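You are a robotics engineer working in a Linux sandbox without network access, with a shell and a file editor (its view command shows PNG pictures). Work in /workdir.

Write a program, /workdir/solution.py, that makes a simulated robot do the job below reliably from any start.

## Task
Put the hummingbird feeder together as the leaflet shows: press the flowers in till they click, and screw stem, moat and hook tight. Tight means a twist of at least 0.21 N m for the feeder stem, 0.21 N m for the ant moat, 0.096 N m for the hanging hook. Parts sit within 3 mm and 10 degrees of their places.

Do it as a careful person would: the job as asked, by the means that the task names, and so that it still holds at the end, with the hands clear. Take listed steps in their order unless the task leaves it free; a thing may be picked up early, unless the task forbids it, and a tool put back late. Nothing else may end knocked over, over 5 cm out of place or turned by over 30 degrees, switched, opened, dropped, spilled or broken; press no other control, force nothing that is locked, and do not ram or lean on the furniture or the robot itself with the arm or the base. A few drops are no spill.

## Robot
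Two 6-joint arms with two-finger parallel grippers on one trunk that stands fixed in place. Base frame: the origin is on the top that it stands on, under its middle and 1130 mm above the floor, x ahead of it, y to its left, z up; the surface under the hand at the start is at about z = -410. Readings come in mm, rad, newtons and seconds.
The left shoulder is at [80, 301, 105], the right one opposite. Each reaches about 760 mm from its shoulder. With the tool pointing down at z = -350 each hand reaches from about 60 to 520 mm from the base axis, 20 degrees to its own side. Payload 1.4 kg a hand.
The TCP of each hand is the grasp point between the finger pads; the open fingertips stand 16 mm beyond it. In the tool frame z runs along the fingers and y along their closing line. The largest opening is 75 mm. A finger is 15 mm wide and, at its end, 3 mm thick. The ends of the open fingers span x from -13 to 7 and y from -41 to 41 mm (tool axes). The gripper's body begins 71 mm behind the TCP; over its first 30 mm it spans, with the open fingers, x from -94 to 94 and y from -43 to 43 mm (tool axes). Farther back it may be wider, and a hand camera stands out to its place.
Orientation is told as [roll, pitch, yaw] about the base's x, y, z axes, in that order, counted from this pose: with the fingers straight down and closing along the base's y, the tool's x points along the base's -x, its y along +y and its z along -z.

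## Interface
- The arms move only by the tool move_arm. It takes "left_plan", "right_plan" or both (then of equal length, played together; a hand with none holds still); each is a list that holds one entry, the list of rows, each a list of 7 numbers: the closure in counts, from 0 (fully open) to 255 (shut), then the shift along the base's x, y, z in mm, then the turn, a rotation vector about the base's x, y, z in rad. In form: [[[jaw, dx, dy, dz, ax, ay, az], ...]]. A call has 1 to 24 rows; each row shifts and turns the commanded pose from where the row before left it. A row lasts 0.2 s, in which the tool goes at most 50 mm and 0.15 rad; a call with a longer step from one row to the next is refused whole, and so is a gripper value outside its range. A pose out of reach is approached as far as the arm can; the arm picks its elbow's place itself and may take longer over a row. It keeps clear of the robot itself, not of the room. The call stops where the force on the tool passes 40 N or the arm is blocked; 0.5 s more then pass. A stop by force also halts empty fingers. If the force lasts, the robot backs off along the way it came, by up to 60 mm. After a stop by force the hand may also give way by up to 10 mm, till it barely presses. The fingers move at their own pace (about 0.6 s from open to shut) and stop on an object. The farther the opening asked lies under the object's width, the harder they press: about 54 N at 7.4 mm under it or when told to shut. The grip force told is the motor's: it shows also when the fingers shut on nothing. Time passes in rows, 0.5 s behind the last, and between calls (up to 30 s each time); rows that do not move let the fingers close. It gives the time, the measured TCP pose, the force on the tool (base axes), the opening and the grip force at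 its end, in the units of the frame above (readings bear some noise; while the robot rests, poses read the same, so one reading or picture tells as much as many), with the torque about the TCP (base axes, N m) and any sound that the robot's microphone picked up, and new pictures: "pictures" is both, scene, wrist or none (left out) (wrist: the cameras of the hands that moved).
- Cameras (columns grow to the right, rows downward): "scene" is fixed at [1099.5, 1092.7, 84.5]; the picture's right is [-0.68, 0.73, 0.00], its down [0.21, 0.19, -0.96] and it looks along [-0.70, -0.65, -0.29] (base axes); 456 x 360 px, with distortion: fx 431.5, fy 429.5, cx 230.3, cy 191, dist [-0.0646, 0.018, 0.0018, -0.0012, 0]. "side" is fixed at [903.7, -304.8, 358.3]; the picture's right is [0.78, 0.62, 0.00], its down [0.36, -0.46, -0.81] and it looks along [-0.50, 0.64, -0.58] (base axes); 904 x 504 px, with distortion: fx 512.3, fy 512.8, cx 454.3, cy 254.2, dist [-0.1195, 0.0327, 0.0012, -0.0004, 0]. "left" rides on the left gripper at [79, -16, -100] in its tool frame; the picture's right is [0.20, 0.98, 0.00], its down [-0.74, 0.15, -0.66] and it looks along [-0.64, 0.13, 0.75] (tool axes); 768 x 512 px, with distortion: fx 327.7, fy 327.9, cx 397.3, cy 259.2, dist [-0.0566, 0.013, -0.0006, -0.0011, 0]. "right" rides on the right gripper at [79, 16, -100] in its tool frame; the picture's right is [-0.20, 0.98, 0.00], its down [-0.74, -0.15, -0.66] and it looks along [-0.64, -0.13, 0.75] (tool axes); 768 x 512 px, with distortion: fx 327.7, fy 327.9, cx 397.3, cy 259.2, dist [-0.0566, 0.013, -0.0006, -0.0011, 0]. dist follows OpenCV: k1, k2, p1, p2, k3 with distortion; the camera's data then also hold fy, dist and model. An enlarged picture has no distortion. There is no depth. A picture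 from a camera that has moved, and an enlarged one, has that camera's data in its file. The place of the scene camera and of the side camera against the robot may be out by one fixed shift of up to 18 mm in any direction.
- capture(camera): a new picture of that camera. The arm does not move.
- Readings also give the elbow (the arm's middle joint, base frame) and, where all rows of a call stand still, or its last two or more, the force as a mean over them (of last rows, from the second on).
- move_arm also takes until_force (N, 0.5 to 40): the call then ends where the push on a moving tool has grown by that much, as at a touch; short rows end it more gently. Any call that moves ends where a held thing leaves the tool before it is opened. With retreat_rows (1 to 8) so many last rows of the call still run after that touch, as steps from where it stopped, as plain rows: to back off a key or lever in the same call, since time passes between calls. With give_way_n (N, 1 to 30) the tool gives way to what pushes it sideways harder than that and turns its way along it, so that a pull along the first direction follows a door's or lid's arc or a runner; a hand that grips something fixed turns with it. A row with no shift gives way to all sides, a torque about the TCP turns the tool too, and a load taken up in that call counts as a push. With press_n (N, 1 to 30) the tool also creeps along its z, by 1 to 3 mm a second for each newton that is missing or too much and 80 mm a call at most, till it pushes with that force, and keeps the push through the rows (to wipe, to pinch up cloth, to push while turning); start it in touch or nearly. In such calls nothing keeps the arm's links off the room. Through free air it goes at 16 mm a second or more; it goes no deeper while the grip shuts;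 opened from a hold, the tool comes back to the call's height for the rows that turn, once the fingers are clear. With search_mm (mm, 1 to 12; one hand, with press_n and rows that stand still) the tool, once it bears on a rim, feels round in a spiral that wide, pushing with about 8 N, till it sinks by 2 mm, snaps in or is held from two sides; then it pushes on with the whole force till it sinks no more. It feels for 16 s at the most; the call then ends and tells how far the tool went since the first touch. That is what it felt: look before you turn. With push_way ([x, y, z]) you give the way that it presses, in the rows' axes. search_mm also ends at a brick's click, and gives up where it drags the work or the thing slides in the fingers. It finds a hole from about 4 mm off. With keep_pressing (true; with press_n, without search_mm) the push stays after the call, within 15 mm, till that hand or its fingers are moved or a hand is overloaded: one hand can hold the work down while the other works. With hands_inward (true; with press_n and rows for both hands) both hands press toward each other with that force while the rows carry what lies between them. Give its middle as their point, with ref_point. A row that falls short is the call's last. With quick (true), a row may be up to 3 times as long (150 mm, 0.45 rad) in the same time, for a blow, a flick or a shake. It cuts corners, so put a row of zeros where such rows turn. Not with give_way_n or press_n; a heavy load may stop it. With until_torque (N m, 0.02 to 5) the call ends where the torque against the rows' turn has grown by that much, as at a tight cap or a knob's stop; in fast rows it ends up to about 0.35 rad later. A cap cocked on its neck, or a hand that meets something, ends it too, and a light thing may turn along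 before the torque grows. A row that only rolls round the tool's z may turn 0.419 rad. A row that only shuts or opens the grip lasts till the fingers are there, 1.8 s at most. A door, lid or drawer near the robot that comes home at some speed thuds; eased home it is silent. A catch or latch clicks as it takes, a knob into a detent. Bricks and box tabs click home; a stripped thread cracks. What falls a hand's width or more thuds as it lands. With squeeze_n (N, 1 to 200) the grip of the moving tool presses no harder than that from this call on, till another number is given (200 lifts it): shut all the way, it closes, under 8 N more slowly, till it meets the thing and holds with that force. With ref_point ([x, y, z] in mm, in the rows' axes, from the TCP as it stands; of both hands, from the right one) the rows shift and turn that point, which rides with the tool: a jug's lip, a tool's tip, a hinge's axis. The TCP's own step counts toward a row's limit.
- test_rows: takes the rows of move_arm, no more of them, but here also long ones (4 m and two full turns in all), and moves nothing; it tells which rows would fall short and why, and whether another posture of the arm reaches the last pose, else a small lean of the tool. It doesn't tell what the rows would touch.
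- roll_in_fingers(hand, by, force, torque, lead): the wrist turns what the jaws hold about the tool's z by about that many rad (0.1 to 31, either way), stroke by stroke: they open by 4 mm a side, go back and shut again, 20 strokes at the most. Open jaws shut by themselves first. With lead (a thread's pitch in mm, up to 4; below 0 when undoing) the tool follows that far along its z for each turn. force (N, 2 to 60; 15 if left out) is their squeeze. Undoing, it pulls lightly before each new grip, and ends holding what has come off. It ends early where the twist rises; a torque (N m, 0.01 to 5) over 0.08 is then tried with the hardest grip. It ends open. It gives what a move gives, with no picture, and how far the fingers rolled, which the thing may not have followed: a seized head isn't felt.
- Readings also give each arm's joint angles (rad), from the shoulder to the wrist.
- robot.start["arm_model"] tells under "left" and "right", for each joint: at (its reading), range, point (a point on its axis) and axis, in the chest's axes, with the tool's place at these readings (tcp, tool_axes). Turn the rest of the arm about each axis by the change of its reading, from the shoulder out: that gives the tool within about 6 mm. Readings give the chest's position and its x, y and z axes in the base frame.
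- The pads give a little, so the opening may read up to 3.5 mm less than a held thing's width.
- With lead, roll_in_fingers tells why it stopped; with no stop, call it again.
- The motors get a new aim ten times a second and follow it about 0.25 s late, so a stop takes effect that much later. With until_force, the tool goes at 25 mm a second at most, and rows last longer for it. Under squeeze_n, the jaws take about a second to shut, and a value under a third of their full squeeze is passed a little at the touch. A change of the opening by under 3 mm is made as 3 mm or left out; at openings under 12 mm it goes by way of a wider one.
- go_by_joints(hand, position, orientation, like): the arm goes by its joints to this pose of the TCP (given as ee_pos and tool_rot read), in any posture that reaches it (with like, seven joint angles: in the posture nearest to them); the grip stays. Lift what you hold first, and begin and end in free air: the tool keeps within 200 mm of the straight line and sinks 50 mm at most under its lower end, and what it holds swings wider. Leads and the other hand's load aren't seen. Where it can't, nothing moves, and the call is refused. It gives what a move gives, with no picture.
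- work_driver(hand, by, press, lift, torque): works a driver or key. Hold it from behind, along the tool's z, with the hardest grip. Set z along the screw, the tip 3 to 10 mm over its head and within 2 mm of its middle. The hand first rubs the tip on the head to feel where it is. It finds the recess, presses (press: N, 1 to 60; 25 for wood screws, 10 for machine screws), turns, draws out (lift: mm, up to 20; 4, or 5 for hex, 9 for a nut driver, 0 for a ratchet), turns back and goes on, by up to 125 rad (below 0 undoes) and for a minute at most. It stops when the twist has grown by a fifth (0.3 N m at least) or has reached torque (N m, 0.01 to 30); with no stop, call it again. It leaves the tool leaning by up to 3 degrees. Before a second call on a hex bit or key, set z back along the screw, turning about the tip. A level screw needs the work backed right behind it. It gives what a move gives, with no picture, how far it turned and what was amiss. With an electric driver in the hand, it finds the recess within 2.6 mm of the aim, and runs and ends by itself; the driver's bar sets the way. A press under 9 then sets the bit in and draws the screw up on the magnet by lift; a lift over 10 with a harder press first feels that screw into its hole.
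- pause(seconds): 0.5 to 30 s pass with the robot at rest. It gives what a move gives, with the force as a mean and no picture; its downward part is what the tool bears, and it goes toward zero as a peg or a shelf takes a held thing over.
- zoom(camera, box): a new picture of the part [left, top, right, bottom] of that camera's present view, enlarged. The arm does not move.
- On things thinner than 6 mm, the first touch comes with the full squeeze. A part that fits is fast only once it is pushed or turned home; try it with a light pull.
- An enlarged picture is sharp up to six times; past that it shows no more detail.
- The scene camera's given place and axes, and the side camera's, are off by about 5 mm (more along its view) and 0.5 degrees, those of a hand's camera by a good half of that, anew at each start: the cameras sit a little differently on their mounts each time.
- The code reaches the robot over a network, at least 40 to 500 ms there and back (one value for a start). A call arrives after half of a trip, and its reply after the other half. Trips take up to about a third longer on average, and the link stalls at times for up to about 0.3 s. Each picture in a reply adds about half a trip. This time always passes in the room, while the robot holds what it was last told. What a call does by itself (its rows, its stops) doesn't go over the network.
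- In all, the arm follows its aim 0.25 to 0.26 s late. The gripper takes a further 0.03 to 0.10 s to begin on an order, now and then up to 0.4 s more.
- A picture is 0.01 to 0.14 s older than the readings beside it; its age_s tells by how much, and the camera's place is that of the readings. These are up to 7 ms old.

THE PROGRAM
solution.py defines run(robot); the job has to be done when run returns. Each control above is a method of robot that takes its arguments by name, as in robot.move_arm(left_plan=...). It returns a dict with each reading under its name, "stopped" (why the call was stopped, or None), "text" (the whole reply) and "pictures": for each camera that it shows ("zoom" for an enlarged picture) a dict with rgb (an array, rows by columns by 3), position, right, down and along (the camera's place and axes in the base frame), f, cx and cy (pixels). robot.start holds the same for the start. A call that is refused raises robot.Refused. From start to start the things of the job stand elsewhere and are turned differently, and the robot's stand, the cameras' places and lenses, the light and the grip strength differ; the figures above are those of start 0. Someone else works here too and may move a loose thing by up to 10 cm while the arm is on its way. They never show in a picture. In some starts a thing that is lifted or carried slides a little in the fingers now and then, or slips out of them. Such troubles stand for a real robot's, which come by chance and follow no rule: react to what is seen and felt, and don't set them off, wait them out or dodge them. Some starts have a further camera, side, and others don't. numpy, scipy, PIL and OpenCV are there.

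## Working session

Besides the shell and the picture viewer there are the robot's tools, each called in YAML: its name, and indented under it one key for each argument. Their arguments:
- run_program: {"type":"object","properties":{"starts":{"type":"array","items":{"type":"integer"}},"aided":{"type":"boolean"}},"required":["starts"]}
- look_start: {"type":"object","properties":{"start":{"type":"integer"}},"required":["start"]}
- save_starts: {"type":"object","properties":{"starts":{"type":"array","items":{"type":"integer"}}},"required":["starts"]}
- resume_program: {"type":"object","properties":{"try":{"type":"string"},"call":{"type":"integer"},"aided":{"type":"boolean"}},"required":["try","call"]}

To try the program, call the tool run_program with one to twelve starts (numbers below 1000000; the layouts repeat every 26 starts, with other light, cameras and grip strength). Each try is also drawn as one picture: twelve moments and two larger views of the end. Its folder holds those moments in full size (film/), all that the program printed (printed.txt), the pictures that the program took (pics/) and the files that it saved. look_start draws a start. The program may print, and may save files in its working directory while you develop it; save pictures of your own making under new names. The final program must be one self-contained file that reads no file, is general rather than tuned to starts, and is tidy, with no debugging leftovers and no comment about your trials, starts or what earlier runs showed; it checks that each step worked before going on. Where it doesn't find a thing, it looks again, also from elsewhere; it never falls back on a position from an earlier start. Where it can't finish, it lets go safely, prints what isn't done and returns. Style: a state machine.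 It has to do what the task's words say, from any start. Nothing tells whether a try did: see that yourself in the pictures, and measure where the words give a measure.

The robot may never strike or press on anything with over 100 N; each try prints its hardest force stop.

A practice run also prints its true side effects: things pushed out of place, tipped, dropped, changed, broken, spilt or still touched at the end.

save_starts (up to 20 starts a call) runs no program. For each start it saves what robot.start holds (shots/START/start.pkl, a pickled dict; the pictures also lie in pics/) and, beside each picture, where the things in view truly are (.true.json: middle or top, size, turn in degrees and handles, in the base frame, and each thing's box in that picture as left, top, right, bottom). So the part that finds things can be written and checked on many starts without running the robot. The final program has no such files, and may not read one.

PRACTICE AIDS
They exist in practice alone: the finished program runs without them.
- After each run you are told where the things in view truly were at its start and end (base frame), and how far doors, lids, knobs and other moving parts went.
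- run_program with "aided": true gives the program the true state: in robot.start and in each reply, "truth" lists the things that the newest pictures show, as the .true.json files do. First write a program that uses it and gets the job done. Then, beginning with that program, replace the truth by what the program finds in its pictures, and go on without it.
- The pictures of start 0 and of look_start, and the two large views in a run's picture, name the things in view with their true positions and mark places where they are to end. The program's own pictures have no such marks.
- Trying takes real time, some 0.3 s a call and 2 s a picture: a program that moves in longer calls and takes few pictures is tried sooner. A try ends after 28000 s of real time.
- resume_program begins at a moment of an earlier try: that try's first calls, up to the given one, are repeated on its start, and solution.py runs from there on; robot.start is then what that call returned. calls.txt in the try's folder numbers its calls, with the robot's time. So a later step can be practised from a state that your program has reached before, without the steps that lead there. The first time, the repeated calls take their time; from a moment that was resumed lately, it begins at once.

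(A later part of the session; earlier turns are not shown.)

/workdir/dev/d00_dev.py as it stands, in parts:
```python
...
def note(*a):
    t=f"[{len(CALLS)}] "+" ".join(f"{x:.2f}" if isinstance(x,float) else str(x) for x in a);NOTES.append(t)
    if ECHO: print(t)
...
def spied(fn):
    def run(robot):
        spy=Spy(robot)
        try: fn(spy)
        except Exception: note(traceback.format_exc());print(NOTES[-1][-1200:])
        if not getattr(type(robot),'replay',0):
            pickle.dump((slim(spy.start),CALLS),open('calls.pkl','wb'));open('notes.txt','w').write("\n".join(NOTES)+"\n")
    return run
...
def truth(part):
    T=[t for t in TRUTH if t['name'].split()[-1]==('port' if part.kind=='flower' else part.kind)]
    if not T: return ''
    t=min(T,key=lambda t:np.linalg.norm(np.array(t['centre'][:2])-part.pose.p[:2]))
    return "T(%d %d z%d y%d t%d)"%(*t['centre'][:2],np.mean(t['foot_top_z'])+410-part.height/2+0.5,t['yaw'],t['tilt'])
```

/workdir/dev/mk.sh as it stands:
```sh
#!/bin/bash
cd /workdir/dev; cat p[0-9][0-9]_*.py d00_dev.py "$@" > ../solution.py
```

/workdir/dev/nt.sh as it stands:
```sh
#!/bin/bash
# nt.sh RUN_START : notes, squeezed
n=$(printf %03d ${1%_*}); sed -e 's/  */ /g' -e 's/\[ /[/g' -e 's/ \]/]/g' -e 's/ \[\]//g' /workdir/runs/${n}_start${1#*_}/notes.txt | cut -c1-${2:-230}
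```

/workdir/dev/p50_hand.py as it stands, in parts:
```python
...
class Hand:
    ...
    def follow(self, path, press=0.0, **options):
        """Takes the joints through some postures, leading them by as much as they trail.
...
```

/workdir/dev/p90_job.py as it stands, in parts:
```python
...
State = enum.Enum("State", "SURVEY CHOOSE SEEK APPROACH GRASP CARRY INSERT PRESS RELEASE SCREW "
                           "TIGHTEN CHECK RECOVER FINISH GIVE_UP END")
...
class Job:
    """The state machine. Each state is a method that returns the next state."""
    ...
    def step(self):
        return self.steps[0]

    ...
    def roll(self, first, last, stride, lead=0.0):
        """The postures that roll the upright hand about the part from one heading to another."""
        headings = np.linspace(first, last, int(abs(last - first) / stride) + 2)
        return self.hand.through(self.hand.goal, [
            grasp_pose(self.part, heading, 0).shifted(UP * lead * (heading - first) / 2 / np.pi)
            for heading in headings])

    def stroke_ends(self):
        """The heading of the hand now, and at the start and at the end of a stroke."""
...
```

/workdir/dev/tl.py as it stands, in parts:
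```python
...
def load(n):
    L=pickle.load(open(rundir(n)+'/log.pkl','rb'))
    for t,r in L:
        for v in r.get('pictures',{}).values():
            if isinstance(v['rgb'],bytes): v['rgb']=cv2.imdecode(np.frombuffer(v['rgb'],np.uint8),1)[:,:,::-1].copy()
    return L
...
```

```bash
cd /workdir; dev/nt.sh 20_0 200 | grep -E 'SETBACK|==|tighten|check|!' | head -220
```

```text
[1] == SURVEY None
[46] == CHOOSE None
[46] == APPROACH ring
[53] == GRASP ring
[58] == CARRY ring
[61] == INSERT ring
[73] == RELEASE ring
[76] == CHECK ring
[77] check 0.88 [-0.61 -1.08 -0.4] [0.6 0.3] T(342 366 z18 y-165 t0) T(343 367 z0 y89 t0)
[77] == CHOOSE None
[77] == APPROACH guard
[83] == GRASP guard
[88] == CARRY guard
[91] == INSERT guard
[105] == RELEASE guard
[108] == CHECK guard
[109] check 0.64 [0.09 -0.1 -0.04] [-0.04 0.01] T(343 366 z10 y119 t0) T(343 366 z0 y89 t0)
[109] == CHOOSE None
[109] == APPROACH cover
[115] == GRASP cover
[120] == CARRY cover
[123] SETBACK the feeder is not where it was
[123] == RECOVER cover
[125] == CARRY cover
[127] == INSERT cover
[137] == CARRY cover
[139] SETBACK the feeder is not where it was
[139] == RECOVER cover
[141] == CARRY cover
[143] == INSERT cover
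[154] == RELEASE cover
[157] == CHECK cover
[158] check 0.94 [-0.24 -0.09 0.69] [-0.1 0.11] T(348 368 z28 y57 t0) T(348 368 z0 y89 t0)
[158] == CHOOSE None
[158] == APPROACH flower
[164] == GRASP flower
[169] == CARRY flower
[172] == INSERT flower
[197] == PRESS flower
[201] ! ['heard: snap']
[202] == RELEASE flower
[205] == CHECK flower
[206] check 0.87 [0. 0.07 -1.13] [0.58 0.19] T(388 366 z29 y65 t0) T(348 368 z0 y89 t0)
[206] == CHOOSE None
[206] == APPROACH flower
[212] == GRASP flower
[217] == CARRY flower
[220] == INSERT flower
[231] == PRESS flower
[236] ! ['heard: snap']
[237] == RELEASE flower
[240] == CHECK flower
[241] check 0.84 [-0.36 -0.42 0.11] [0.11 0.35] T(369 401 z29 y159 t0) T(348 368 z0 y89 t0)
[241] == CHOOSE None
[241] == APPROACH flower
[247] == GRASP flower
[253] == CARRY flower
[256] == INSERT flower
[265] == PRESS flower
[272] ! ['heard: snap']
[273] == RELEASE flower
[276] == CHECK flower
[277] check 0.89 [-0.13 0.37 -0.49] [0.33 0.03] T(329 403 z29 y112 t0) T(347 367 z0 y88 t0)
[277] == CHOOSE None
[277] == APPROACH flower
[284] == GRASP flower
[289] == CARRY flower
[292] == INSERT flower
[300] == PRESS flower
[305] ! ['heard: snap']
[306] == RELEASE flower
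[309] == CHECK flower
[310] check 0.90 [-0.32 -0.08 0.39] [0.34 0.18] T(307 369 z29 y67 t0) T(347 367 z0 y88 t0)
[310] == CHOOSE None
[310] == APPROACH flower
[316] == GRASP flower
[323] == CARRY flower
[326] == INSERT flower
[335] ! ['heard: snap']
[335] == PRESS flower
[337] == RELEASE flower
[340] == CHECK flower
[341] check 0.90 [-0.22 -0.22 0.34] [0.29 0.18] T(326 333 z29 y75 t0) T(347 367 z0 y88 t0)
[341] == CHOOSE None
[341] == APPROACH flower
[347] == GRASP flower
[352] == CARRY flower
[355] == INSERT flower
[363] == PRESS flower
[370] ! ['heard: snap']
[371] == RELEASE flower
[374] == CHECK flower
[375] check 0.87 [0.65 0.21 -0.74] [0.26 0.22] T(366 332 z29 y103 t0) T(348 367 z0 y88 t0)
[375] == CHOOSE None
[375] == APPROACH stem
[381] == GRASP stem
[386] == CARRY stem
[389] == INSERT stem
[396] == RELEASE stem
[399] == SCREW stem
[407] ! ["stopped in row 1 (left hand): the force on the tool changed by as much as was asked; the commanded pose now lies on the row's line, as far along as the tool got"]
[414] == SCREW stem
[423] ! ["stopped in row 1 (left hand): the force on the tool changed by as much as was asked; the commanded pose now lies on the row's line, as far along as the tool got"]
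[430] == SCREW stem
[440] ! ["stopped in row 1 (left hand): the force on the tool changed by as much as was asked; the commanded pose now lies on the row's line, as far along as the tool got"]
[447] == SCREW stem
[455] ! ["stopped in row 1 (left hand): the force on the tool changed by as much as was asked; the commanded pose now lies on the row's line, as far along as the tool got"]
[462] == SCREW stem
[471] ! ["stopped in row 1 (left hand): the force on the tool changed by as much as was asked; the commanded pose now lies on the row's line, as far along as the tool got"]
[478] == SCREW stem
[486] ! ["stopped in row 1 (left hand): the force on the tool changed by as much as was asked; the commanded pose now lies on the row's line, as far along as the tool got"]
[489] ! ['stopped in row 23 (left hand): the torque grew by the amount asked; the commanded pose is now the measured one']
[490] == TIGHTEN stem
[492] tighten -0.07 -11.47 T(349 368 z52 y100 t0) T(349 368 z0 y87 t0) 
[493] tighten -0.02 13.73 T(349 368 z52 y100 t0) T(349 368 z0 y87 t0) 
[494] tighten 0.10 25.84 T(349 368 z52 y100 t0) T(349 368 z0 y87 t0) 
[495] tighten 0.10 25.80 T(349 368 z52 y99 t0) T(349 368 z0 y87 t0) 
[496] tighten 0.13 28.99 T(349 368 z52 y98 t0) T(349 368 z0 y87 t0) 
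[497] tighten 0.11 31.10 T(349 368 z52 y97 t0) T(349 368 z0 y87 t0) 
[498] tighten 0.10 33.05 T(349 368 z52 y96 t0) T(349 368 z0 y86 t0) 
[499] tighten 0.16 30.36 T(349 368 z52 y95 t0) T(349 368 z0 y86 t0) 
[500] tighten 0.16 33.35 T(349 368 z52 y94 t0) T(349 368 z0 y86 t0) 
[501] tighten 0.16 29.20 T(349 368 z52 y94 t0) T(349 368 z0 y86 t0) 
[502] tighten 0.20 34.47 T(349 368 z52 y93 t0) T(349 368 z0 y86 t0) 
[503] tighten 0.17 39.36 T(349 368 z52 y92 t0) T(349 368 z0 y86 t0) 
[504] tighten 0.21 41.50 T(349 368 z52 y91 t0) T(349 368 z0 y86 t0) 
[505] tighten 0.21 42.71 T(349 368 z52 y90 t0) T(349 368 z0 y85 t0) 
[506] tighten 0.23 41.31 T(349 368 z52 y89 t0) T(349 368 z0 y85 t0) 
[507] tighten 0.26 46.01 T(349 368 z52 y88 t0) T(349 368 z0 y85 t0) 
[508] tighten 0.26 42.59 T(349 368 z52 y86 t0) T(349 368 z0 y85 t0) 
[509] tighten 0.28 51.65 T(349 368 z52 y86 t0) T(349 368 z0 y85 t0) 
[510] tighten 0.26 48.27 T(349 368 z52 y85 t0) T(349 368 z0 y85 t0) 
[514] == CHECK stem
[515] check 0.93 [-0.41 0.55 -0.78] [0.67 0.04] T(351 368 z52 y82 t0) T(351 368 z0 y82 t0)
[515] == CHOOSE None
[515] == APPROACH shade
[521] == GRASP shade
[526] == CARRY shade
[529] == INSERT shade
[540] == RELEASE shade
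[543] == CHECK shade
[544] check 0.95 [0.2 0.08 0.33] [1.09 0.51] T(351 368 z105 y20 t0) T(351 368 z0 y82 t0)
[544] == CHOOSE None
[544] == APPROACH moat
[550] == GRASP moat
[555] == CARRY moat
[558] == INSERT moat
[574] == RELEASE moat
[577] == SCREW moat
[584] ! ["stopped in row 1 (left hand): the force on the tool changed by as much as was asked; the commanded pose now lies on the row's line, as far along as the tool got"]
[591] == SCREW moat
[599] ! ["stopped in row 1 (left hand): the force on the tool changed by as much as was asked; the commanded pose now lies on the row's line, as far along as the tool got"]
[606] == SCREW moat
[614] ! ["stopped in row 1 (left hand): the force on the tool changed by as much as was asked; the commanded pose now lies on the row's line, as far along as the tool got"]
[621] == SCREW moat
[629] ! ["stopped in row 1 (left hand): the force on the tool changed by as much as was asked; the commanded pose now lies on the row's line, as far along as the tool got"]
[636] == SCREW moat
[644] ! ["stopped in row 1 (left hand): the force on the tool changed by as much as was asked; the commanded pose now lies on the row's line, as far along as the tool got"]
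[651] == SCREW moat
[659] ! ["stopped in row 1 (left hand): the force on the tool changed by as much as was asked; the commanded pose now lies on the row's line, as far along as the tool got"]
[662] ! ['stopped in row 23 (left hand): the torque grew by the amount asked; the commanded pose is now the measured one']
[663] == TIGHTEN moat
[665] tighten -0.04 -0.66 T(352 374 z139 y134 t0) T(352 374 z0 y79 t0) 
[666] tighten 0.04 19.42 T(352 374 z139 y134 t0) T(352 374 z0 y79 t0) 
[667] tighten 0.10 29.72 T(352 374 z139 y134 t0) T(352 374 z0 y79 t0) 
[668] tighten 0.16 32.74 T(352 374 z139 y133 t0) T(352 374 z0 y79 t0) 
[669] tighten 0.12 34.60 T(353 374 z139 y132 t0) T(352 374 z0 y79 t0) 
[670] tighten 0.14 37.10 T(353 374 z139 y131 t0) T(352 374 z0 y79 t0) 
[671] tighten 0.19 38.15 T(352 374 z139 y130 t0) T(352 374 z0 y79 t0) 
[672] tighten 0.18 41.30 T(353 374 z139 y129 t0) T(352 374 z0 y79 t0) 
[673] tighten 0.21 42.47 T(353 374 z139 y127 t0) T(353 374 z0 y78 t0) 
[674] tighten 0.19 41.75 T(353 374 z139 y126 t0) T(353 374 z0 y78 t0) 
[675] tighten 0.23 39.95 T(353 374 z139 y125 t0) T(353 374 z0 y78 t0) 
[676] tighten 0.25 40.65 T(353 374 z139 y124 t0) T(353 374 z0 y78 t0) 
[677] tighten 0.23 44.22 T(353 374 z139 y123 t0) T(353 374 z0 y78 t0) 
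[678] tighten 0.35 47.94 T(353 374 z139 y122 t0) T(353 374 z0 y78 t0) 
[682] == CHECK moat
[683] check 1.00 [1.53 0.26 -0.72] [-0.49 0.65] T(354 374 z139 y119 t0) T(354 374 z0 y75 t0)
[683] == CHOOSE None
[683] == APPROACH hook
[692] == GRASP hook
[697] == CARRY hook
[700] == INSERT hook
[715] == RELEASE hook
[718] == SCREW hook
[724] ! ["stopped in row 1 (left hand): the force on the tool changed by as much as was asked; the commanded pose now lies on the row's line, as far along as the tool got"]
[730] == SCREW hook
[738] ! ["stopped in row 1 (left hand): the force on the tool changed by as much as was asked; the commanded pose now lies on the row's line, as far along as the tool got"]
[740] ! ['stopped in row 14 (left hand): the torque grew by the amount asked; the commanded pose is now the measured one']
[741] == TIGHTEN hook
[743] tighten -0.07 1.85 T(356 375 z189 y-112 t0) T(356 375 z0 y75 t0) 
[744] tighten 0.02 17.36 T(355 375 z189 y-113 t0) T(356 375 z0 y75 t0) 
[745] tighten 0.00 20.09 T(356 375 z189 y-114 t0) T(356 375 z0 y75 t0) 
[746] tighten 0.01 18.42 T(356 375 z189 y-115 t0) T(356 375 z0 y75 t0) 
[747] tighten -0.01 16.86 T(356 375 z189 y-117 t0) T(356 375 z0 y75 t0) 
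[748] tighten 0.01 16.81 T(356 375 z189 y-118 t0) T(356 375 z0 y75 t0) 
[749] tighten -0.03 16.70 T(356 375 z189 y-119 t0) T(356 375 z0 y75 t0) 
[750] tighten 0.00 18.00 T(356 375 z189 y-120 t0) T(356 375 z0 y75 t0) 
[751] tighten 0.03 19.57 T(356 375 z189 y-121 t0) T(356 375 z0 y75 t0) 
[752] tighten 0.02 20.48 T(356 375 z189 y-123 t0) T(356 375 z0 y75 t0) 
[753] tighten 0.00 16.96 T(356 375 z189 y-124 t0) T(356 375 z0 y75 t0) 
[754] tighten 0.01 15.94 T(356 375 z189 y-125 t0) T(356 375 z0 y75 t0) 
[755] tighten 0.00 16.48 T(356 375 z189 y-126 t0) T(356 375 z0 y75 t0) 
[756] tighten 0.00 17.63 T(356 375 z189 y-128 t0) T(356 375 z0 y75 t0) 
[757] tighten -0.01 19.98 T(356 375 z189 y-129 t0) T(356 375 z0 y75 t0) 
[758] tighten -0.03 20.16 T(356 375 z189 y-130 t0) T(356 375 z0 y75 t0) 
[759] tighten -0.04 18.27 T(356 375 z189 y-131 t0) T(356 375 z0 y75 t0) 
[760] tighten 0.01 21.49 T(356 375 z189 y-132 t0) T(356 375 z0 y75 t0) 
[761] tighten 0.02 20.22 T(356 375 z189 y-134 t0) T(356 375 z0 y75 t0) 
[762] tighten 0.02 22.93 T(356 375 z189 y-135 t0) T(356 375 z0 y75 t0) 
[763] tighten 0.00 14.74 T(356 375 z189 y-136 t0) T(356 375 z0 y75 t0) 
[764] tighten -0.01 17.16 T(356 375 z189 y-137 t0) T(356 375 z0 y75 t0) 
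[765] tighten 0.02 17.57 T(356 375 z189 y-139 t0) T(356 375 z0 y75 t0) 
[766] tighten -0.02 15.77 T(356 375 z189 y-140 t0) T(356 375 z0 y75 t0) 
[767] tighten 0.04 18.32 T(356 375 z189 y-141 t0) T(356 375 z0 y75 t0) 
[768] tighten 0.01 19.00 T(356 375 z189 y-142 t0) T(356 375 z0 y75 t0) 
[769] tighten 0.02 21.41 T(356 375 z189 y-143 t0) T(356 375 z0 y75 t0) 
[770] tighten 0.00 18.01 T(356 375 z189 y-145 t0) T(356 375 z0 y75 t0) 
[771] tighten -0.02 15.76 T(356 375 z189 y-146 t0) T(356 375 z0 y75 t0) 
[772] tighten 0.02 17.17 T(356 375 z189 y-147 t0) T(356 375 z0 y75 t0) 
```

```bash
cd /workdir; ls runs/020_start0 runs/020_start0/film
```

```text
runs/020_start0:
calls.pkl
calls.txt
film
film.png
notes.txt
pics
printed.txt
solution.py

runs/020_start0/film:
00_0s.png
01_58s.png
02_143s.png
03_221s.png
04_342s.png
05_525s.png
06_807s.png
07_997s.png
08_1229s.png
09_1512s.png
10_1958s.png
11_2304s.png
```

```bash
cd /workdir; dev/nt.sh 20_0 200 | awk -F'[][]' '$2>=718' | grep -vE 'tighten|down|feeder' | head -100; echo; dev/nt.sh 20_0 200 | tail -40
```

```text
[718] == SCREW hook
[723] regrip 3.00 [-0.81 0.03 -0.56] T(355 374 z190 y14 t0)
[724] ! ["stopped in row 1 (left hand): the force on the tool changed by as much as was asked; the commanded pose now lies on the row's line, as far along as the tool got"]
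[726] stroke False 0.03 [0.68 -0.63 -0.56] [-0.03 -1.26] T(355 374 z190 y-51 t0) T(355 374 z0 y75 t0) 
[727] stroke False 0.05 [0.32 -0.54 -0.52] [-0.33 -1.42] T(355 374 z190 y-79 t0) T(355 374 z0 y75 t0) 
[730] == SCREW hook
[737] regrip 3.00 [-2.02 -1.26 1.04] T(356 374 z190 y-79 t0)
[738] ! ["stopped in row 1 (left hand): the force on the tool changed by as much as was asked; the commanded pose now lies on the row's line, as far along as the tool got"]
[740] ! ['stopped in row 14 (left hand): the torque grew by the amount asked; the commanded pose is now the measured one']
[740] stroke True 0.01 [1.91 1.96 -1.28] [-0. -0.42] T(356 375 z190 y-113 t0) T(356 375 z0 y75 t0) 
[741] == TIGHTEN hook
[783] == SCREW hook
[790] regrip 2.80 [0.7 0.21 0.72] T(356 375 z190 y-158 t0)
[791] ! ["stopped in row 1 (left hand): the force on the tool changed by as much as was asked; the commanded pose now lies on the row's line, as far along as the tool got"]
[793] stroke False 0.05 [-0.7 -0.11 -1.92] [0.05 -1.27] T(356 376 z189 y138 t0) T(357 375 z0 y75 t0) 
[794] stroke False 0.03 [-0.05 0.21 -2.07] [-0.29 -1.28] T(357 376 z189 y101 t0) T(357 375 z0 y75 t0) 
[797] == SCREW hook
[804] regrip 3.00 [-1.32 -0.36 1.39] T(357 376 z189 y101 t0)
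[805] ! ["stopped in row 1 (left hand): the force on the tool changed by as much as was asked; the commanded pose now lies on the row's line, as far along as the tool got"]
[807] ! ['stopped in row 4 (left hand): the torque grew by the amount asked; the commanded pose is now the measured one']
[807] stroke True -0.07 [1.14 1.15 -1.53] [-0.04 -0.09] T(357 376 z189 y96 t0) T(357 375 z0 y75 t0) 
[808] == TIGHTEN hook
[850] == SCREW hook
[858] regrip 3.00 [-0.15 -0.34 -0.51] T(357 377 z189 y51 t0)
[859] ! ["stopped in row 1 (left hand): the force on the tool changed by as much as was asked; the commanded pose now lies on the row's line, as far along as the tool got"]
[861] stroke False 0.05 [0.32 -0.4 -0.48] [0.1 -1.13] T(358 377 z189 y-14 t0) T(358 377 z0 y75 t0) 
[862] stroke False 0.03 [0.36 -0.26 -0.93] [-0.36 -1.39] T(358 377 z189 y-79 t0) T(358 377 z0 y75 t0) 
[865] == SCREW hook
[872] regrip 3.00 [-1.53 -1.24 0.93] T(358 377 z189 y-79 t0)
[873] ! ["stopped in row 1 (left hand): the force on the tool changed by as much as was asked; the commanded pose now lies on the row's line, as far along as the tool got"]
[875] ! ['stopped in row 5 (left hand): the torque grew by the amount asked; the commanded pose is now the measured one']
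[875] stroke True -0.07 [1. 1.4 -1.02] [-0.19 -0.32] T(358 377 z189 y-85 t0) T(358 377 z0 y75 t0) 
[876] == TIGHTEN hook
[918] == SCREW hook
[925] regrip 3.00 [0.03 -0.18 1.25] T(358 378 z189 y-130 t0)
[926] ! ["stopped in row 1 (left hand): the force on the tool changed by as much as was asked; the commanded pose now lies on the row's line, as far along as the tool got"]
[928] ! ['stopped in row 4 (left hand): the torque grew by the amount asked; the commanded pose is now the measured one']
[928] stroke True -0.04 [0.3 0.54 -1.02] [-0.02 -0.29] T(359 378 z189 y-135 t0) T(359 378 z0 y75 t0) 
[929] == TIGHTEN hook
[971] == SCREW hook
[979] regrip 3.00 [-0.65 -0.57 0.41] T(360 379 z188 y-180 t0)
[980] ! ["stopped in row 1 (left hand): the force on the tool changed by as much as was asked; the commanded pose now lies on the row's line, as far along as the tool got"]
[982] stroke False 0.04 [0.37 -1.15 -1.71] [-0.04 -1.47] T(360 379 z188 y116 t0) T(360 379 z0 y74 t0) 
[983] stroke False 0.01 [0.24 -1.4 -1.8] [-0.18 -1.38] T(361 379 z188 y101 t0) T(360 379 z0 y74 t0) 
[986] == SCREW hook
[992] regrip 3.00 [-0.7 -0.58 1.34] T(361 378 z188 y101 t0)
[993] ! ["stopped in row 1 (left hand): the force on the tool changed by as much as was asked; the commanded pose now lies on the row's line, as far along as the tool got"]
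[995] ! ['stopped in row 5 (left hand): the torque grew by the amount asked; the commanded pose is now the measured one']
[995] stroke True -0.03 [1.02 1.24 -1.29] [0.07 -0.23] T(361 378 z188 y95 t0) T(361 378 z0 y74 t0) 
[996] == TIGHTEN hook
[1038] == SCREW hook
[1047] regrip 3.00 [1.26 0.74 1.34] T(361 379 z188 y50 t0)
[1048] ! ["stopped in row 1 (left hand): the force on the tool changed by as much as was asked; the commanded pose now lies on the row's line, as far along as the tool got"]
[1050] stroke False 0.07 [-1.77 0.59 -2.48] [-0.35 -1.04] T(362 379 z188 y-14 t0) T(361 379 z0 y74 t0) 
[1051] stroke False 0.05 [-0.57 2.04 -2.74] [-0.43 -0.9] T(362 379 z188 y-79 t0) T(361 379 z0 y74 t0) 
[1054] == SCREW hook
[1062] regrip 3.00 [-0.66 -0.49 0.99] T(361 379 z188 y-79 t0)
[1063] ! ["stopped in row 1 (left hand): the force on the tool changed by as much as was asked; the commanded pose now lies on the row's line, as far along as the tool got"]
[1065] ! ['stopped in row 6 (left hand): the torque grew by the amount asked; the commanded pose is now the measured one']
[1065] stroke True 0.01 [0.41 1.42 -1.13] [-0.04 -0.39] T(362 379 z188 y-90 t0) T(361 379 z0 y73 t0) 
[1066] == TIGHTEN hook
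[1108] == SCREW hook
[1115] regrip 3.00 [0.24 0.06 0.5] T(362 380 z188 y-135 t0)
[1116] ! ["stopped in row 1 (left hand): the force on the tool changed by as much as was asked; the commanded pose now lies on the row's line, as far along as the tool got"]
[1118] stroke False 0.01 [-0.36 -0.33 -1.64] [-0.08 -1.07] T(362 381 z187 y161 t0) T(362 381 z0 y73 t0) 
[1119] stroke False 0.06 [-0.15 0.02 -1.94] [-0.25 -1.17] T(362 381 z187 y102 t0) T(362 381 z0 y73 t0) 
[1122] == SCREW hook
[1130] regrip 3.00 [-0.47 -0.21 0.65] T(363 380 z187 y102 t0)
[1131] ! ["stopped in row 1 (left hand): the force on the tool changed by as much as was asked; the commanded pose now lies on the row's line, as far along as the tool got"]
[1133] ! ['stopped in row 5 (left hand): the torque grew by the amount asked; the commanded pose is now the measured one']
[1133] stroke True -0.04 [0.58 0.74 -0.83] [0. -0.38] T(363 380 z187 y92 t0) T(363 380 z0 y72 t0) 
[1134] == TIGHTEN hook
[1176] == SCREW hook
[1183] regrip 3.00 [-1.12 -0.49 0.7] T(364 381 z187 y47 t0)
[1184] ! ["stopped in row 1 (left hand): the force on the tool changed by as much as was asked; the commanded pose now lies on the row's line, as far along as the tool got"]
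[1186] stroke False 0.06 [1.54 -1.22 -1.76] [0.38 -1.06] T(364 381 z187 y-17 t0) T(364 381 z0 y72 t0) 
[1187] stroke False 0.02 [0.32 -2.11 -1.91] [0.23 -1.39] T(364 380 z187 y-78 t0) T(364 381 z0 y72 t0) 
[1190] == SCREW hook
[1197] regrip 3.00 [-1.13 -0.7 0.94] T(364 380 z187 y-79 t0)
[1198] ! ["stopped in row 1 (left hand): the force on the tool changed by as much as was asked; the commanded pose now lies on the row's line, as far along as the tool got"]
[1200] stroke False 0.03 [1.24 0.68 -2.45] [-0.09 -0.83] T(364 381 z186 y-142 t0) T(364 381 z0 y72 t0) 
[1201] stroke False 0.01 [1.23 -1.88 -2.28] [0.37 -1.15] T(363 381 z186 y149 t0) T(364 381 z0 y72 t0) 
[1202] stroke False 0.04 [0.65 -2.74 -2.51] [0.09 -1.25] T(364 381 z186 y102 t0) T(364 381 z0 y72 t0) 
[1205] == SCREW hook
[1214] regrip 3.00 [-1.26 -1.32 0.55] T(364 381 z186 y101 t0)
[1215] ! ["stopped in row 1 (left hand): the force on the tool changed by as much as was asked; the commanded pose now lies on the row's line, as far along as the tool got"]
[1217] stroke False 0.08 [1.46 0.92 -2.11] [0.06 -0.26] T(364 381 z186 y37 t0) T(364 381 z0 y72 t0) 
[1218] stroke False 0.05 [1.96 -2.19 -1.59] [0.48 -0.81] T(364 381 z186 y-31 t0) T(364 381 z0 y71 t0) 
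[1219] stroke False 0.06 [1. -3.24 -1.92] [0.66 -1.08] T(364 381 z186 y-78 t0) T(364 381 z0 y71 t0) 
[1222] == SCREW hook
[1230] regrip 3.00 [-1.11 -0.28 0.65] T(364 381 z186 y-79 t0)
[1231] ! ["stopped in row 1 (left hand): the force on the tool changed by as much as was asked; the commanded pose now lies on the row's line, as far along as the tool got"]
[1233] ! ['stopped in row 17 (left hand): the torque grew by the amount asked; the commanded pose is now the measured one']
[1233] stroke True -0.05 [1.31 0.31 -0.56] [-0.18 -0.74] T(365 381 z186 y-120 t0) T(365 381 z0 y72 t0) 
[1234] == TIGHTEN hook
[1276] == SCREW hook
[1282] regrip 3.00 [-1.59 -1.07 1.31] T(365 381 z186 y-165 t0)
[1283] ! ["stopped in row 1 (left hand): the force on the tool changed by as much as was asked; the commanded pose now lies on the row's line, as far along as the tool got"]
[1285] stroke False 0.06 [1.26 -1.62 -2.54] [0.39 -1.2] T(365 382 z185 y130 t0) T(365 381 z0 y72 t0) 
[1286] stroke False 0.05 [0.39 -2.21 -2.57] [0.25 -1.33] T(365 382 z185 y102 t0) T(365 381 z0 y72 t0) 

[1280] feeder 0 True 0.82 [-0.03 0.15 -0.34] 0.00 T(365 381 z0 y72 t0)
[1281] down [0.8 -0.35 0.99] [1. -0. -6. 9. -3. -4.] [-1. 1. -1. -1. -1. -1.]
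[1282] regrip 3.00 [-1.59 -1.07 1.31] T(365 381 z186 y-165 t0)
[1283] ! ["stopped in row 1 (left hand): the force on the tool changed by as much as was asked; the commanded pose now lies on the row's line, as far along as the tool got"]
[1285] stroke False 0.06 [1.26 -1.62 -2.54] [0.39 -1.2] T(365 382 z185 y130 t0) T(365 381 z0 y72 t0) 
[1286] stroke False 0.05 [0.39 -2.21 -2.57] [0.25 -1.33] T(365 382 z185 y102 t0) T(365 381 z0 y72 t0) 
[1289] == SCREW hook
[1292] down [1.23 -0.42 1.49] [0. 0. 0. 0. 0. 0.] [-1. 1. -1. -1. -1. -1.]
[1293] feeder 0 False 0.89 [0.19 1.68 -0.18] -0.18 T(365 381 z0 y72 t0)
[1294] feeder 0 True 0.81 [-0.71 -0.03 0.16] -0.00 T(365 381 z0 y72 t0)
[1295] down [0.34 0.1 0.33] [1. -2. 0. 1. -0. 2.] [-1. 1. -1. -1. -1. -1.]
[1296] regrip 3.00 [-1.25 -0.93 0.93] T(366 382 z185 y101 t0)
[1297] ! ["stopped in row 1 (left hand): the force on the tool changed by as much as was asked; the commanded pose now lies on the row's line, as far along as the tool got"]
[1299] stroke False 0.07 [1.08 0.57 -2.29] [-0.14 -0.75] T(366 382 z185 y38 t0) T(366 382 z0 y72 t0) 
[1300] stroke False 0.05 [1.16 -1.62 -2.16] [0.49 -1.01] T(366 382 z185 y-30 t0) T(366 382 z0 y72 t0) 
[1301] stroke False 0.02 [0.9 -2.73 -2.2] [0.32 -1.33] T(366 382 z185 y-78 t0) T(366 382 z0 y72 t0) 
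[1304] == SCREW hook
[1304] SETBACK the hook does not come to its seat
[1304] == RECOVER hook
[1308] == SCREW hook
[1308] SETBACK the hook does not come to its seat
[1308] == RECOVER hook
[1312] == SCREW hook
[1312] SETBACK the hook does not come to its seat
[1312] == RECOVER hook
[1316] == SCREW hook
[1316] SETBACK the hook does not come to its seat
[1316] == RECOVER hook
[1320] == SCREW hook
[1320] SETBACK the hook does not come to its seat
[1320] == RECOVER hook
[1324] == SCREW hook
[1324] SETBACK the hook does not come to its seat
[1324] == RECOVER hook
[1328] == SCREW hook
[1328] SETBACK the hook does not come to its seat
[1328] == RECOVER hook
[1331] SETBACK the arm has no way there
[1331] == GIVE_UP hook
[1333] SETBACK the arm has no way there
```

View /workdir/runs/020_start0/film.png

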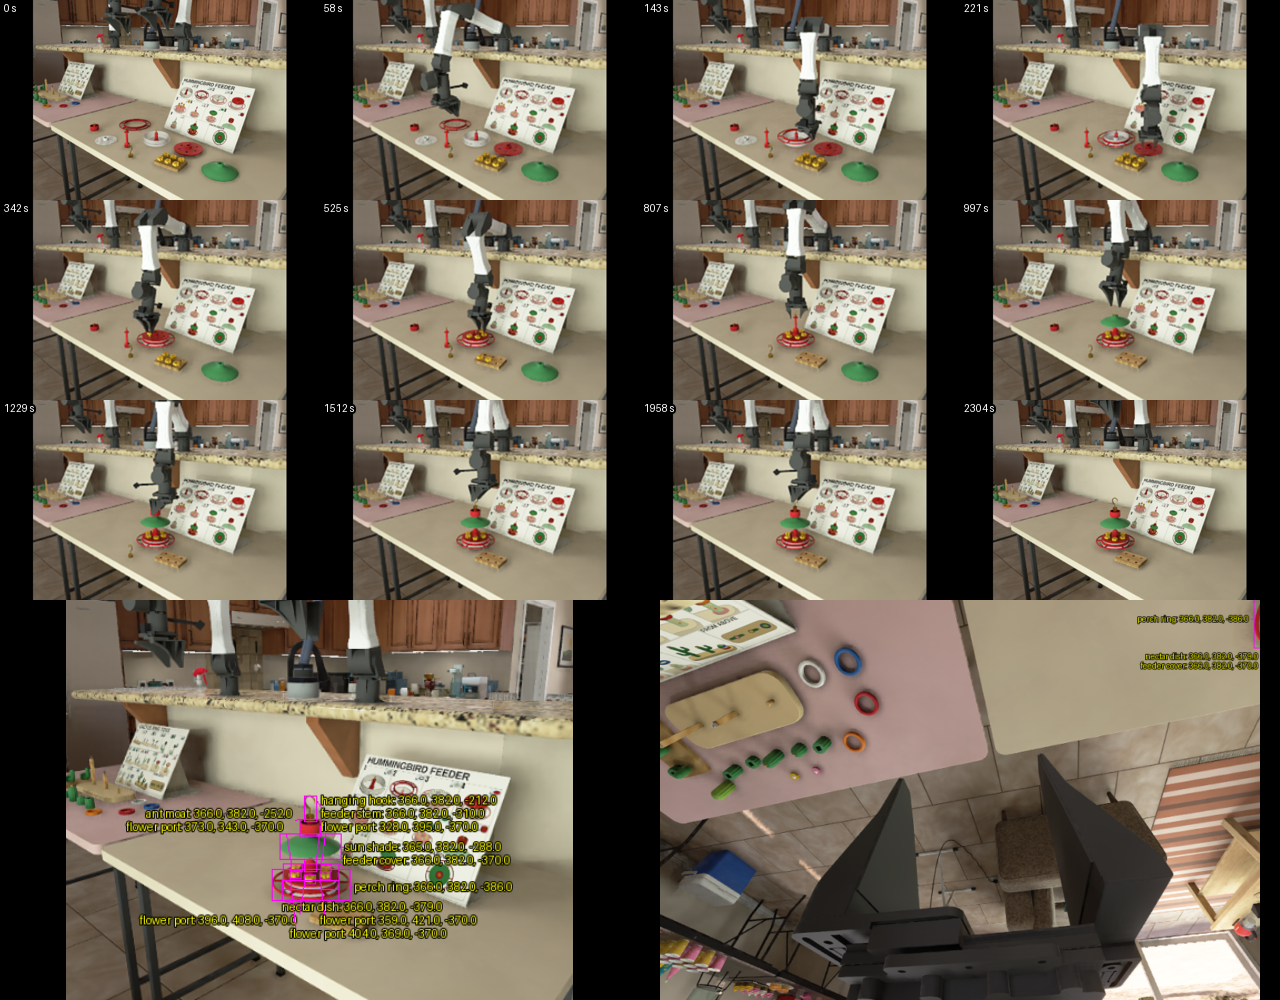

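```bash
cd /workdir; dev/nt.sh 20_29 200 | awk '/APPROACH hook/{f=1} f' | grep -vE 'tighten|down|feeder|force on the tool changed' | head -130
```

```text
[702] == APPROACH hook
[706] SETBACK the hook is not where it was
[706] == RECOVER hook
[710] == CHOOSE hook
[710] == SEEK hook
[726] == CHOOSE hook
[726] == APPROACH hook
[731] look 80 [4.27 2.97 -0.01] -133.72 yaw 17.78 tilt -0.00 T(454 343 z16 y85 t0)
[734] look 25 [-2.96 -1.43 -0.14] 83.98 yaw 39.83 tilt 10.00 T(454 343 z16 y85 t0)
[734] == GRASP hook
[736] at grasp [-0.27 -0.45 0.25] T(454 343 z16 y85 t0)
[737] closed 2.90 T(459 344 z16 y46 t1)
[739] held 3 0.89 [4.27 1.22 -0.14] [-0.03 0.06] T(453 344 z57 y46 t1)
[739] == CARRY hook
[742] held 3 0.94 [0.68 0.24 -0.87] [-0.1 0.15] T(318 316 z216 y4 t0)
[742] == INSERT hook
[744] held 3 0.91 [0.14 0.07 -0.46] [-0.08 0.13] T(316 316 z204 y4 t0)
[747] lower (0, 0) 175.50 [-0.17 -0.22 175.06] T(316 316 z193 y4 t0) 
[748] lower (0, 0) 172 [1.46 -0.21 171.96] T(317 317 z190 y4 t0) 
[749] lower (0, 0) 168 [1.99 0.93 171.36] T(318 318 z190 y3 t0) 
[749] == RELEASE hook
[752] == SCREW hook
[757] regrip 3.10 [-1. -0.52 0.65] T(318 317 z190 y3 t0)
[760] stroke False 0.05 [0.6 -1.87 -1.7] [0.17 -1.08] T(318 317 z190 y-61 t0) T(317 317 z0 y68 t0) 
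[761] stroke False 0.04 [-0.1 -2.43 -1.9] [-0.19 -0.93] T(318 316 z190 y-89 t0) T(317 317 z0 y68 t0) 
[764] == SCREW hook
[771] regrip 3.10 [-1.67 -0.43 0.9] T(318 317 z190 y-90 t0)
[774] stroke False 0.03 [0.48 0.6 -2.03] [-0.19 0.01] T(318 317 z189 y-154 t0) T(318 317 z0 y68 t0) 
[775] stroke False 0.03 [0.9 -0.81 -2.02] [0.36 -0.1] T(318 317 z189 y139 t0) T(318 317 z0 y68 t0) 
[776] stroke False 0.05 [1.03 -1.14 -2.16] [0.22 -0.4] T(318 317 z189 y91 t0) T(318 317 z0 y68 t0) 
[779] == SCREW hook
[785] regrip 3.00 [-0.78 -0.62 2.23] T(318 317 z189 y91 t0)
[788] stroke False 0.03 [0.35 0.77 -3.16] [-0.02 0.14] T(318 317 z189 y26 t0) T(318 317 z0 y68 t0) 
[789] stroke False 0.04 [0.6 -0.9 -3.26] [0.46 -0.32] T(318 317 z189 y-41 t0) T(318 317 z0 y68 t0) 
[790] stroke False 0.07 [0.77 -1.46 -3.41] [0.31 -0.65] T(318 316 z189 y-89 t0) T(318 317 z0 y68 t0) 
[793] == SCREW hook
[801] regrip 3.10 [-1.32 -0.58 0.61] T(319 316 z189 y-90 t0)
[804] stroke False 0.04 [0.68 0.59 -1.94] [-0.15 -0.19] T(318 317 z188 y-154 t0) T(319 317 z0 y67 t0) 
[805] stroke False 0.06 [1.28 -1.42 -1.76] [0.18 -0.19] T(319 317 z188 y139 t0) T(319 317 z0 y67 t0) 
[806] stroke False 0.04 [0.76 -1.51 -2.11] [0.31 -0.52] T(319 317 z188 y91 t0) T(319 317 z0 y67 t0) 
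[809] == SCREW hook
[816] regrip 3.00 [-0.79 0.08 2.02] T(319 317 z188 y90 t0)
[819] stroke False 0.05 [0.66 0.78 -3.15] [-0.25 0.13] T(320 317 z188 y26 t0) T(319 317 z0 y67 t0) 
[820] stroke False 0.06 [0.86 -0.75 -3.03] [0.26 -0.59] T(320 317 z188 y-41 t0) T(319 317 z0 y67 t0) 
[821] stroke False 0.01 [0.55 -1.03 -3.16] [0.14 -0.94] T(319 317 z188 y-89 t0) T(319 317 z0 y67 t0) 
[824] == SCREW hook
[832] regrip 3.10 [-0.94 -0.21 0.58] T(319 317 z188 y-89 t0)
[835] stroke False 0.07 [0.42 0.8 -1.71] [-0.41 0.15] T(319 317 z187 y-154 t0) T(319 317 z0 y66 t0) 
[836] stroke False 0.05 [0.72 -0.47 -1.56] [0.06 -0.39] T(319 317 z187 y139 t0) T(319 317 z0 y66 t0) 
[837] stroke False 0.05 [0.67 -0.42 -1.63] [0.36 -0.48] T(320 317 z187 y90 t0) T(320 317 z0 y66 t0) 
[840] == SCREW hook
[847] regrip 3.10 [-1. -0.65 1.61] T(320 317 z187 y90 t0)
[850] stroke False 0.04 [0.43 0.72 -2.57] [-0.08 -0.01] T(320 318 z187 y25 t0) T(320 317 z0 y66 t0) 
[851] stroke False 0.05 [0.78 -1.01 -2.6] [0.14 -0.42] T(320 317 z187 y-44 t0) T(320 317 z0 y66 t0) 
[852] stroke False 0.05 [0.88 -1.34 -2.78] [0.18 -0.64] T(320 317 z187 y-89 t0) T(320 317 z0 y66 t0) 
[855] == SCREW hook
[862] regrip 3.10 [-1.13 -0.37 1.06] T(320 317 z187 y-89 t0)
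[865] stroke False 0.04 [0.06 0.53 -2.15] [-0.1 -0.07] T(320 317 z186 y-154 t0) T(320 317 z0 y66 t0) 
[866] stroke False 0.06 [1.14 -1.13 -1.87] [0.22 -0.49] T(320 317 z186 y139 t0) T(320 317 z0 y66 t0) 
[867] stroke False 0.05 [0.74 -1.44 -2.3] [0.11 -0.75] T(321 317 z186 y91 t0) T(321 317 z0 y66 t0) 
[870] == SCREW hook
[877] regrip 3.10 [-1.14 -0.79 1.61] T(321 317 z186 y90 t0)
[880] stroke False 0.05 [1.62 1.21 -2.8] [0.07 0.37] T(321 317 z186 y26 t0) T(321 317 z0 y65 t0) 
[881] stroke False 0.09 [1.9 -1.78 -2.43] [0.49 -0.3] T(321 317 z186 y-41 t0) T(321 317 z0 y65 t0) 
[882] stroke False 0.05 [0.86 -2.12 -2.95] [0.57 -0.89] T(321 316 z186 y-89 t0) T(321 317 z0 y65 t0) 
[885] == SCREW hook
[892] regrip 3.00 [-2.07 -0.62 1.17] T(322 317 z186 y-90 t0)
[895] stroke False 0.04 [1.28 0.78 -2.37] [0.05 0.32] T(322 317 z185 y-154 t0) T(322 317 z0 y65 t0) 
[896] stroke False 0.03 [2.24 -0.85 -2.2] [0.51 -0.08] T(322 317 z185 y139 t0) T(322 317 z0 y65 t0) 
[897] stroke False 0.00 [1.8 -1.54 -2.48] [0.72 -0.51] T(322 317 z185 y91 t0) T(322 317 z0 y65 t0) 
[900] == SCREW hook
[907] regrip 3.00 [-2.6 -0.43 1.51] T(324 317 z185 y90 t0)
[910] stroke False 0.02 [2.07 1.11 -2.86] [0.07 0.33] T(325 317 z185 y25 t0) T(325 317 z0 y65 t0) 
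[911] stroke False 0.02 [2.54 -0.28 -2.75] [1.05 -0.05] T(325 317 z185 y-43 t0) T(325 317 z0 y65 t0) 
[912] stroke False 0.02 [2.25 -1.27 -2.67] [1.07 -0.36] T(325 315 z185 y-89 t0) T(325 316 z0 y65 t0) 
[915] == SCREW hook
[915] SETBACK the hook does not come to its seat
[915] == RECOVER hook
[919] == SCREW hook
[919] SETBACK the hook does not come to its seat
[919] == RECOVER hook
[923] == SCREW hook
[923] SETBACK the hook does not come to its seat
[923] == RECOVER hook
[927] == SCREW hook
[927] SETBACK the hook does not come to its seat
[927] == RECOVER hook
[931] == SCREW hook
[931] SETBACK the hook does not come to its seat
[931] == RECOVER hook
[935] == SCREW hook
[935] SETBACK the hook does not come to its seat
[935] == RECOVER hook
[939] == SCREW hook
[939] SETBACK the hook does not come to its seat
[939] == GIVE_UP hook
[941] SETBACK the arm has no way there
```

```bash
cd /workdir; dev/nt.sh 20_0 200 | awk -F'[][]' '$2>=683 && $2<=724' ; python - <<'E'
import pickle,numpy as np
st,calls=pickle.load(open('/workdir/runs/020_start0/calls.pkl','rb'))
for i in (690,716,722,800,1000,1200,1300,1332):
    r=calls[i][2]
    for t in r.get('truth',[]):
        if 'hook' in t['name'] or 'moat' in t['name']: print(i,t['name'],t['centre'],t['foot_top_z'],t['yaw'],t['tilt'])
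E
```

```text
[683] feeder 0 False 0.83 [-0.28 -1.9 0.8] -0.75 T(354 374 z0 y75 t0)
[683] check 1.00 [1.53 0.26 -0.72] [-0.49 0.65] T(354 374 z139 y119 t0) T(354 374 z0 y75 t0)
[683] == CHOOSE None
[683] == APPROACH hook
[687] down [-0.21 1.33 0.73] [0. 0. 0. 0. 0. 0.] [-1. 1. -1. -1. -1. -1.]
[689] look 80 [0.44 1.3 0.06] -95.44 yaw 69.10 tilt 10.00 T(521 389 z16 y82 t0)
[690] down [0.31 0.69 0.54] [-1. 1. -3. 4. 0. -2.] [-1. 1. -1. 1. -1. -1.]
[692] look 25 [-0.28 -0.17 -0.02] -92.54 yaw 73.99 tilt 10.00 T(521 389 z16 y82 t0)
[692] == GRASP hook
[693] down [0.77 0.17 0.27] [-2. 1. -4. 6. -1. -2.] [-1. 1. -1. 1. -1. -1.]
[694] at grasp [-0.34 0.26 0.13] T(521 389 z16 y82 t0)
[695] closed 3.00 T(522 389 z16 y84 t0)
[697] held 3 0.91 [0.5 0.71 -1.28] [0.05 0.25] T(517 388 z56 y84 t1)
[697] == CARRY hook
[699] down [-0.15 0.62 0.87] [-3. 2. -8. 9. -3. -2.] [-1. 1. -1. -1. -1. -1.]
[700] held 3 0.81 [0.48 0.22 -0.55] [0.01 0.07] T(352 371 z218 y14 t0)
[700] held 12 0.84 [0.56 0.45 -1.33] [-1.19 4.55] T(352 371 z218 y14 t0)
[700] feeder 0 False 0.93 [0.51 0.46 0.14] -0.00 T(354 374 z0 y75 t0)
[700] == INSERT hook
[701] down [-0.29 0.33 1.44] [-2. -0. -6. 7. 1. -2.] [-1. 1. -1. -1. -1. -1.]
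[702] held 3 0.88 [-0.08 0.02 -0.07] [0.06 0.06] T(353 372 z204 y13 t0)
[702] feeder 0 False 0.95 [-0.24 -0.01 0.03] 0.00 T(354 374 z0 y75 t0)
[703] feeder 0 True 1.00 [-0.29 -0.21 -0.1] 0.00 T(354 374 z0 y75 t0)
[704] down [-0.12 0.57 0.49] [-1. -3. -5. 8. 4. -1.] [-1. 1. -1. -1. -1. -1.]
[705] down [0.43 -0.16 0.88] [-1. -4. -5. 10. 5. -2.] [-1. 1. -1. -1. -1. -1.]
[706] lower (0, 0) 175.50 [-1.11 -0.12 175.18] T(351 373 z194 y14 t0) 
[707] lower (0, 0) 172 [-0.95 0.16 174.7] T(351 373 z194 y14 t0) 
[709] down [0.04 0.03 0.2] [-1. -5. -6. 11. 5. -2.] [-1. 1. -1. -1. -1. -1.]
[710] held 3 0.86 [0.1 0.06 -0.08] [0.14 0.17] T(352 373 z206 y14 t1)
[710] feeder 0 False 0.94 [0.16 -0.45 -0.04] 0.00 T(354 374 z0 y75 t0)
[711] feeder 0 True 0.98 [-0.31 -0.17 -0.15] 0.00 T(354 374 z0 y75 t0)
[712] down [0.02 0.03 -0.14] [-1. -4. -8. 12. 4. -2.] [-1. 1. -1. -1. -1. -1.]
[713] lower (0, 0) 175.50 [0.03 -0.18 175.13] T(352 372 z194 y13 t1) 
[714] lower (0, 0) 172 [1.43 0.81 172.15] T(354 373 z191 y13 t1) 
[715] lower (0, 0) 168 [1.96 0.84 170.92] T(354 373 z190 y13 t0) 
[715] == RELEASE hook
[718] == SCREW hook
[719] down [-0.45 -0.94 -0.49] [-1. -5. -5. 8. 5. -1.] [-1. 1. -1. -1. -1. -1.]
[720] feeder 0 False 0.87 [0.63 -0.01 0.23] 0.00 T(354 374 z0 y75 t0)
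[721] feeder 0 True 0.81 [-0.17 0.02 -0.38] 0.00 T(354 374 z0 y75 t0)
[722] down [-0.18 -0.4 -0.72] [0. -5. -4. 7. 5. -1.] [-1. 1. -1. -1. -1. -1.]
[723] regrip 3.00 [-0.81 0.03 -0.56] T(355 374 z190 y14 t0)
[724] ! ["stopped in row 1 (left hand): the force on the tool changed by as much as was asked; the commanded pose now lies on the row's line, as far along as the tool got"]
690 ant moat [354.0, 374.0, -252.0] [-271.0, -232.0] 119.0 0
690 hanging hook [521.0, 389.0, -381.0] [-410.0, -351.0] 82.0 0
716 ant moat [354.0, 374.0, -252.0] [-271.0, -232.0] 119.0 0
716 hanging hook [355.0, 374.0, -207.0] [-236.0, -177.0] 13.0 0
722 ant moat [355.0, 374.0, -252.0] [-271.0, -232.0] 119.0 0
722 hanging hook [355.0, 374.0, -207.0] [-236.0, -177.0] 14.0 0
800 ant moat [357.0, 375.0, -252.0] [-271.0, -232.0] 119.0 0
800 hanging hook [357.0, 376.0, -207.0] [-237.0, -178.0] 101.0 0
1000 ant moat [361.0, 378.0, -252.0] [-271.0, -232.0] 118.0 0
1000 hanging hook [361.0, 378.0, -209.0] [-238.0, -179.0] 93.0 0
1200 ant moat [364.0, 381.0, -252.0] [-271.0, -232.0] 115.0 0
1200 hanging hook [363.0, 381.0, -210.0] [-240.0, -181.0] 149.0 0
1300 ant moat [366.0, 382.0, -252.0] [-271.0, -232.0] 115.0 0
1300 hanging hook [366.0, 382.0, -212.0] [-241.0, -183.0] -78.0 0
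1332 ant moat [366.0, 382.0, -252.0] [-271.0, -232.0] 115.0 0
1332 hanging hook [366.0, 382.0, -212.0] [-241.0, -183.0] -78.0 0
```

```bash
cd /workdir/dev
sed -n 905,918p ../runs/020_start29/calls.txt | cut -c1-200
cat > ex12.py <<'E'

RESUME=('020_start29',912)
class Job2(Job):
    def screw(self):
        if self.part.kind=='hook':
            self.turned=0
            self.steps[0]=self.step._replace(twist=0.15)
        return Job.screw(self)
    def tighten(self):
        if self.part.kind!='hook': return Job.tighten(self)
        hand=self.hand
        for k in range(3):
            now,_,end=self.stroke_ends()
            path=self.roll(now,min(now,max(end-0.1,now-1.2)),0.022)
            hand.follow(path[:1]*2,press=16)
            for joints in path:
                hand.follow([joints]*2,press=36)
                note("  tighten",hand.twist,(hand.joints-hand.aim)[5]*1000,hand.opening,truth(self.part),truth(self.bench.feeder[0]),hand.sounds)
                if 'crack' in hand.sounds: break
            return State.END
def run(robot): Job2(robot).run()
run=spied(run)
E
./mk.sh ex12.py
```

```text
905 1933.3 s zoom
906 1936.1 s move_arm
907 1937.3 s move_arm
908 1939.0 s move_arm
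909 1940.2 s move_arm
910 1947.8 s move_arm
911 1953.4 s move_arm
912 1957.4 s move_arm
913 1958.5 s move_arm
914 1959.7 s move_arm
915 1962.3 s move_arm
916 1963.4 s move_arm
917 1964.6 s move_arm
918 1965.6 s move_arm
```

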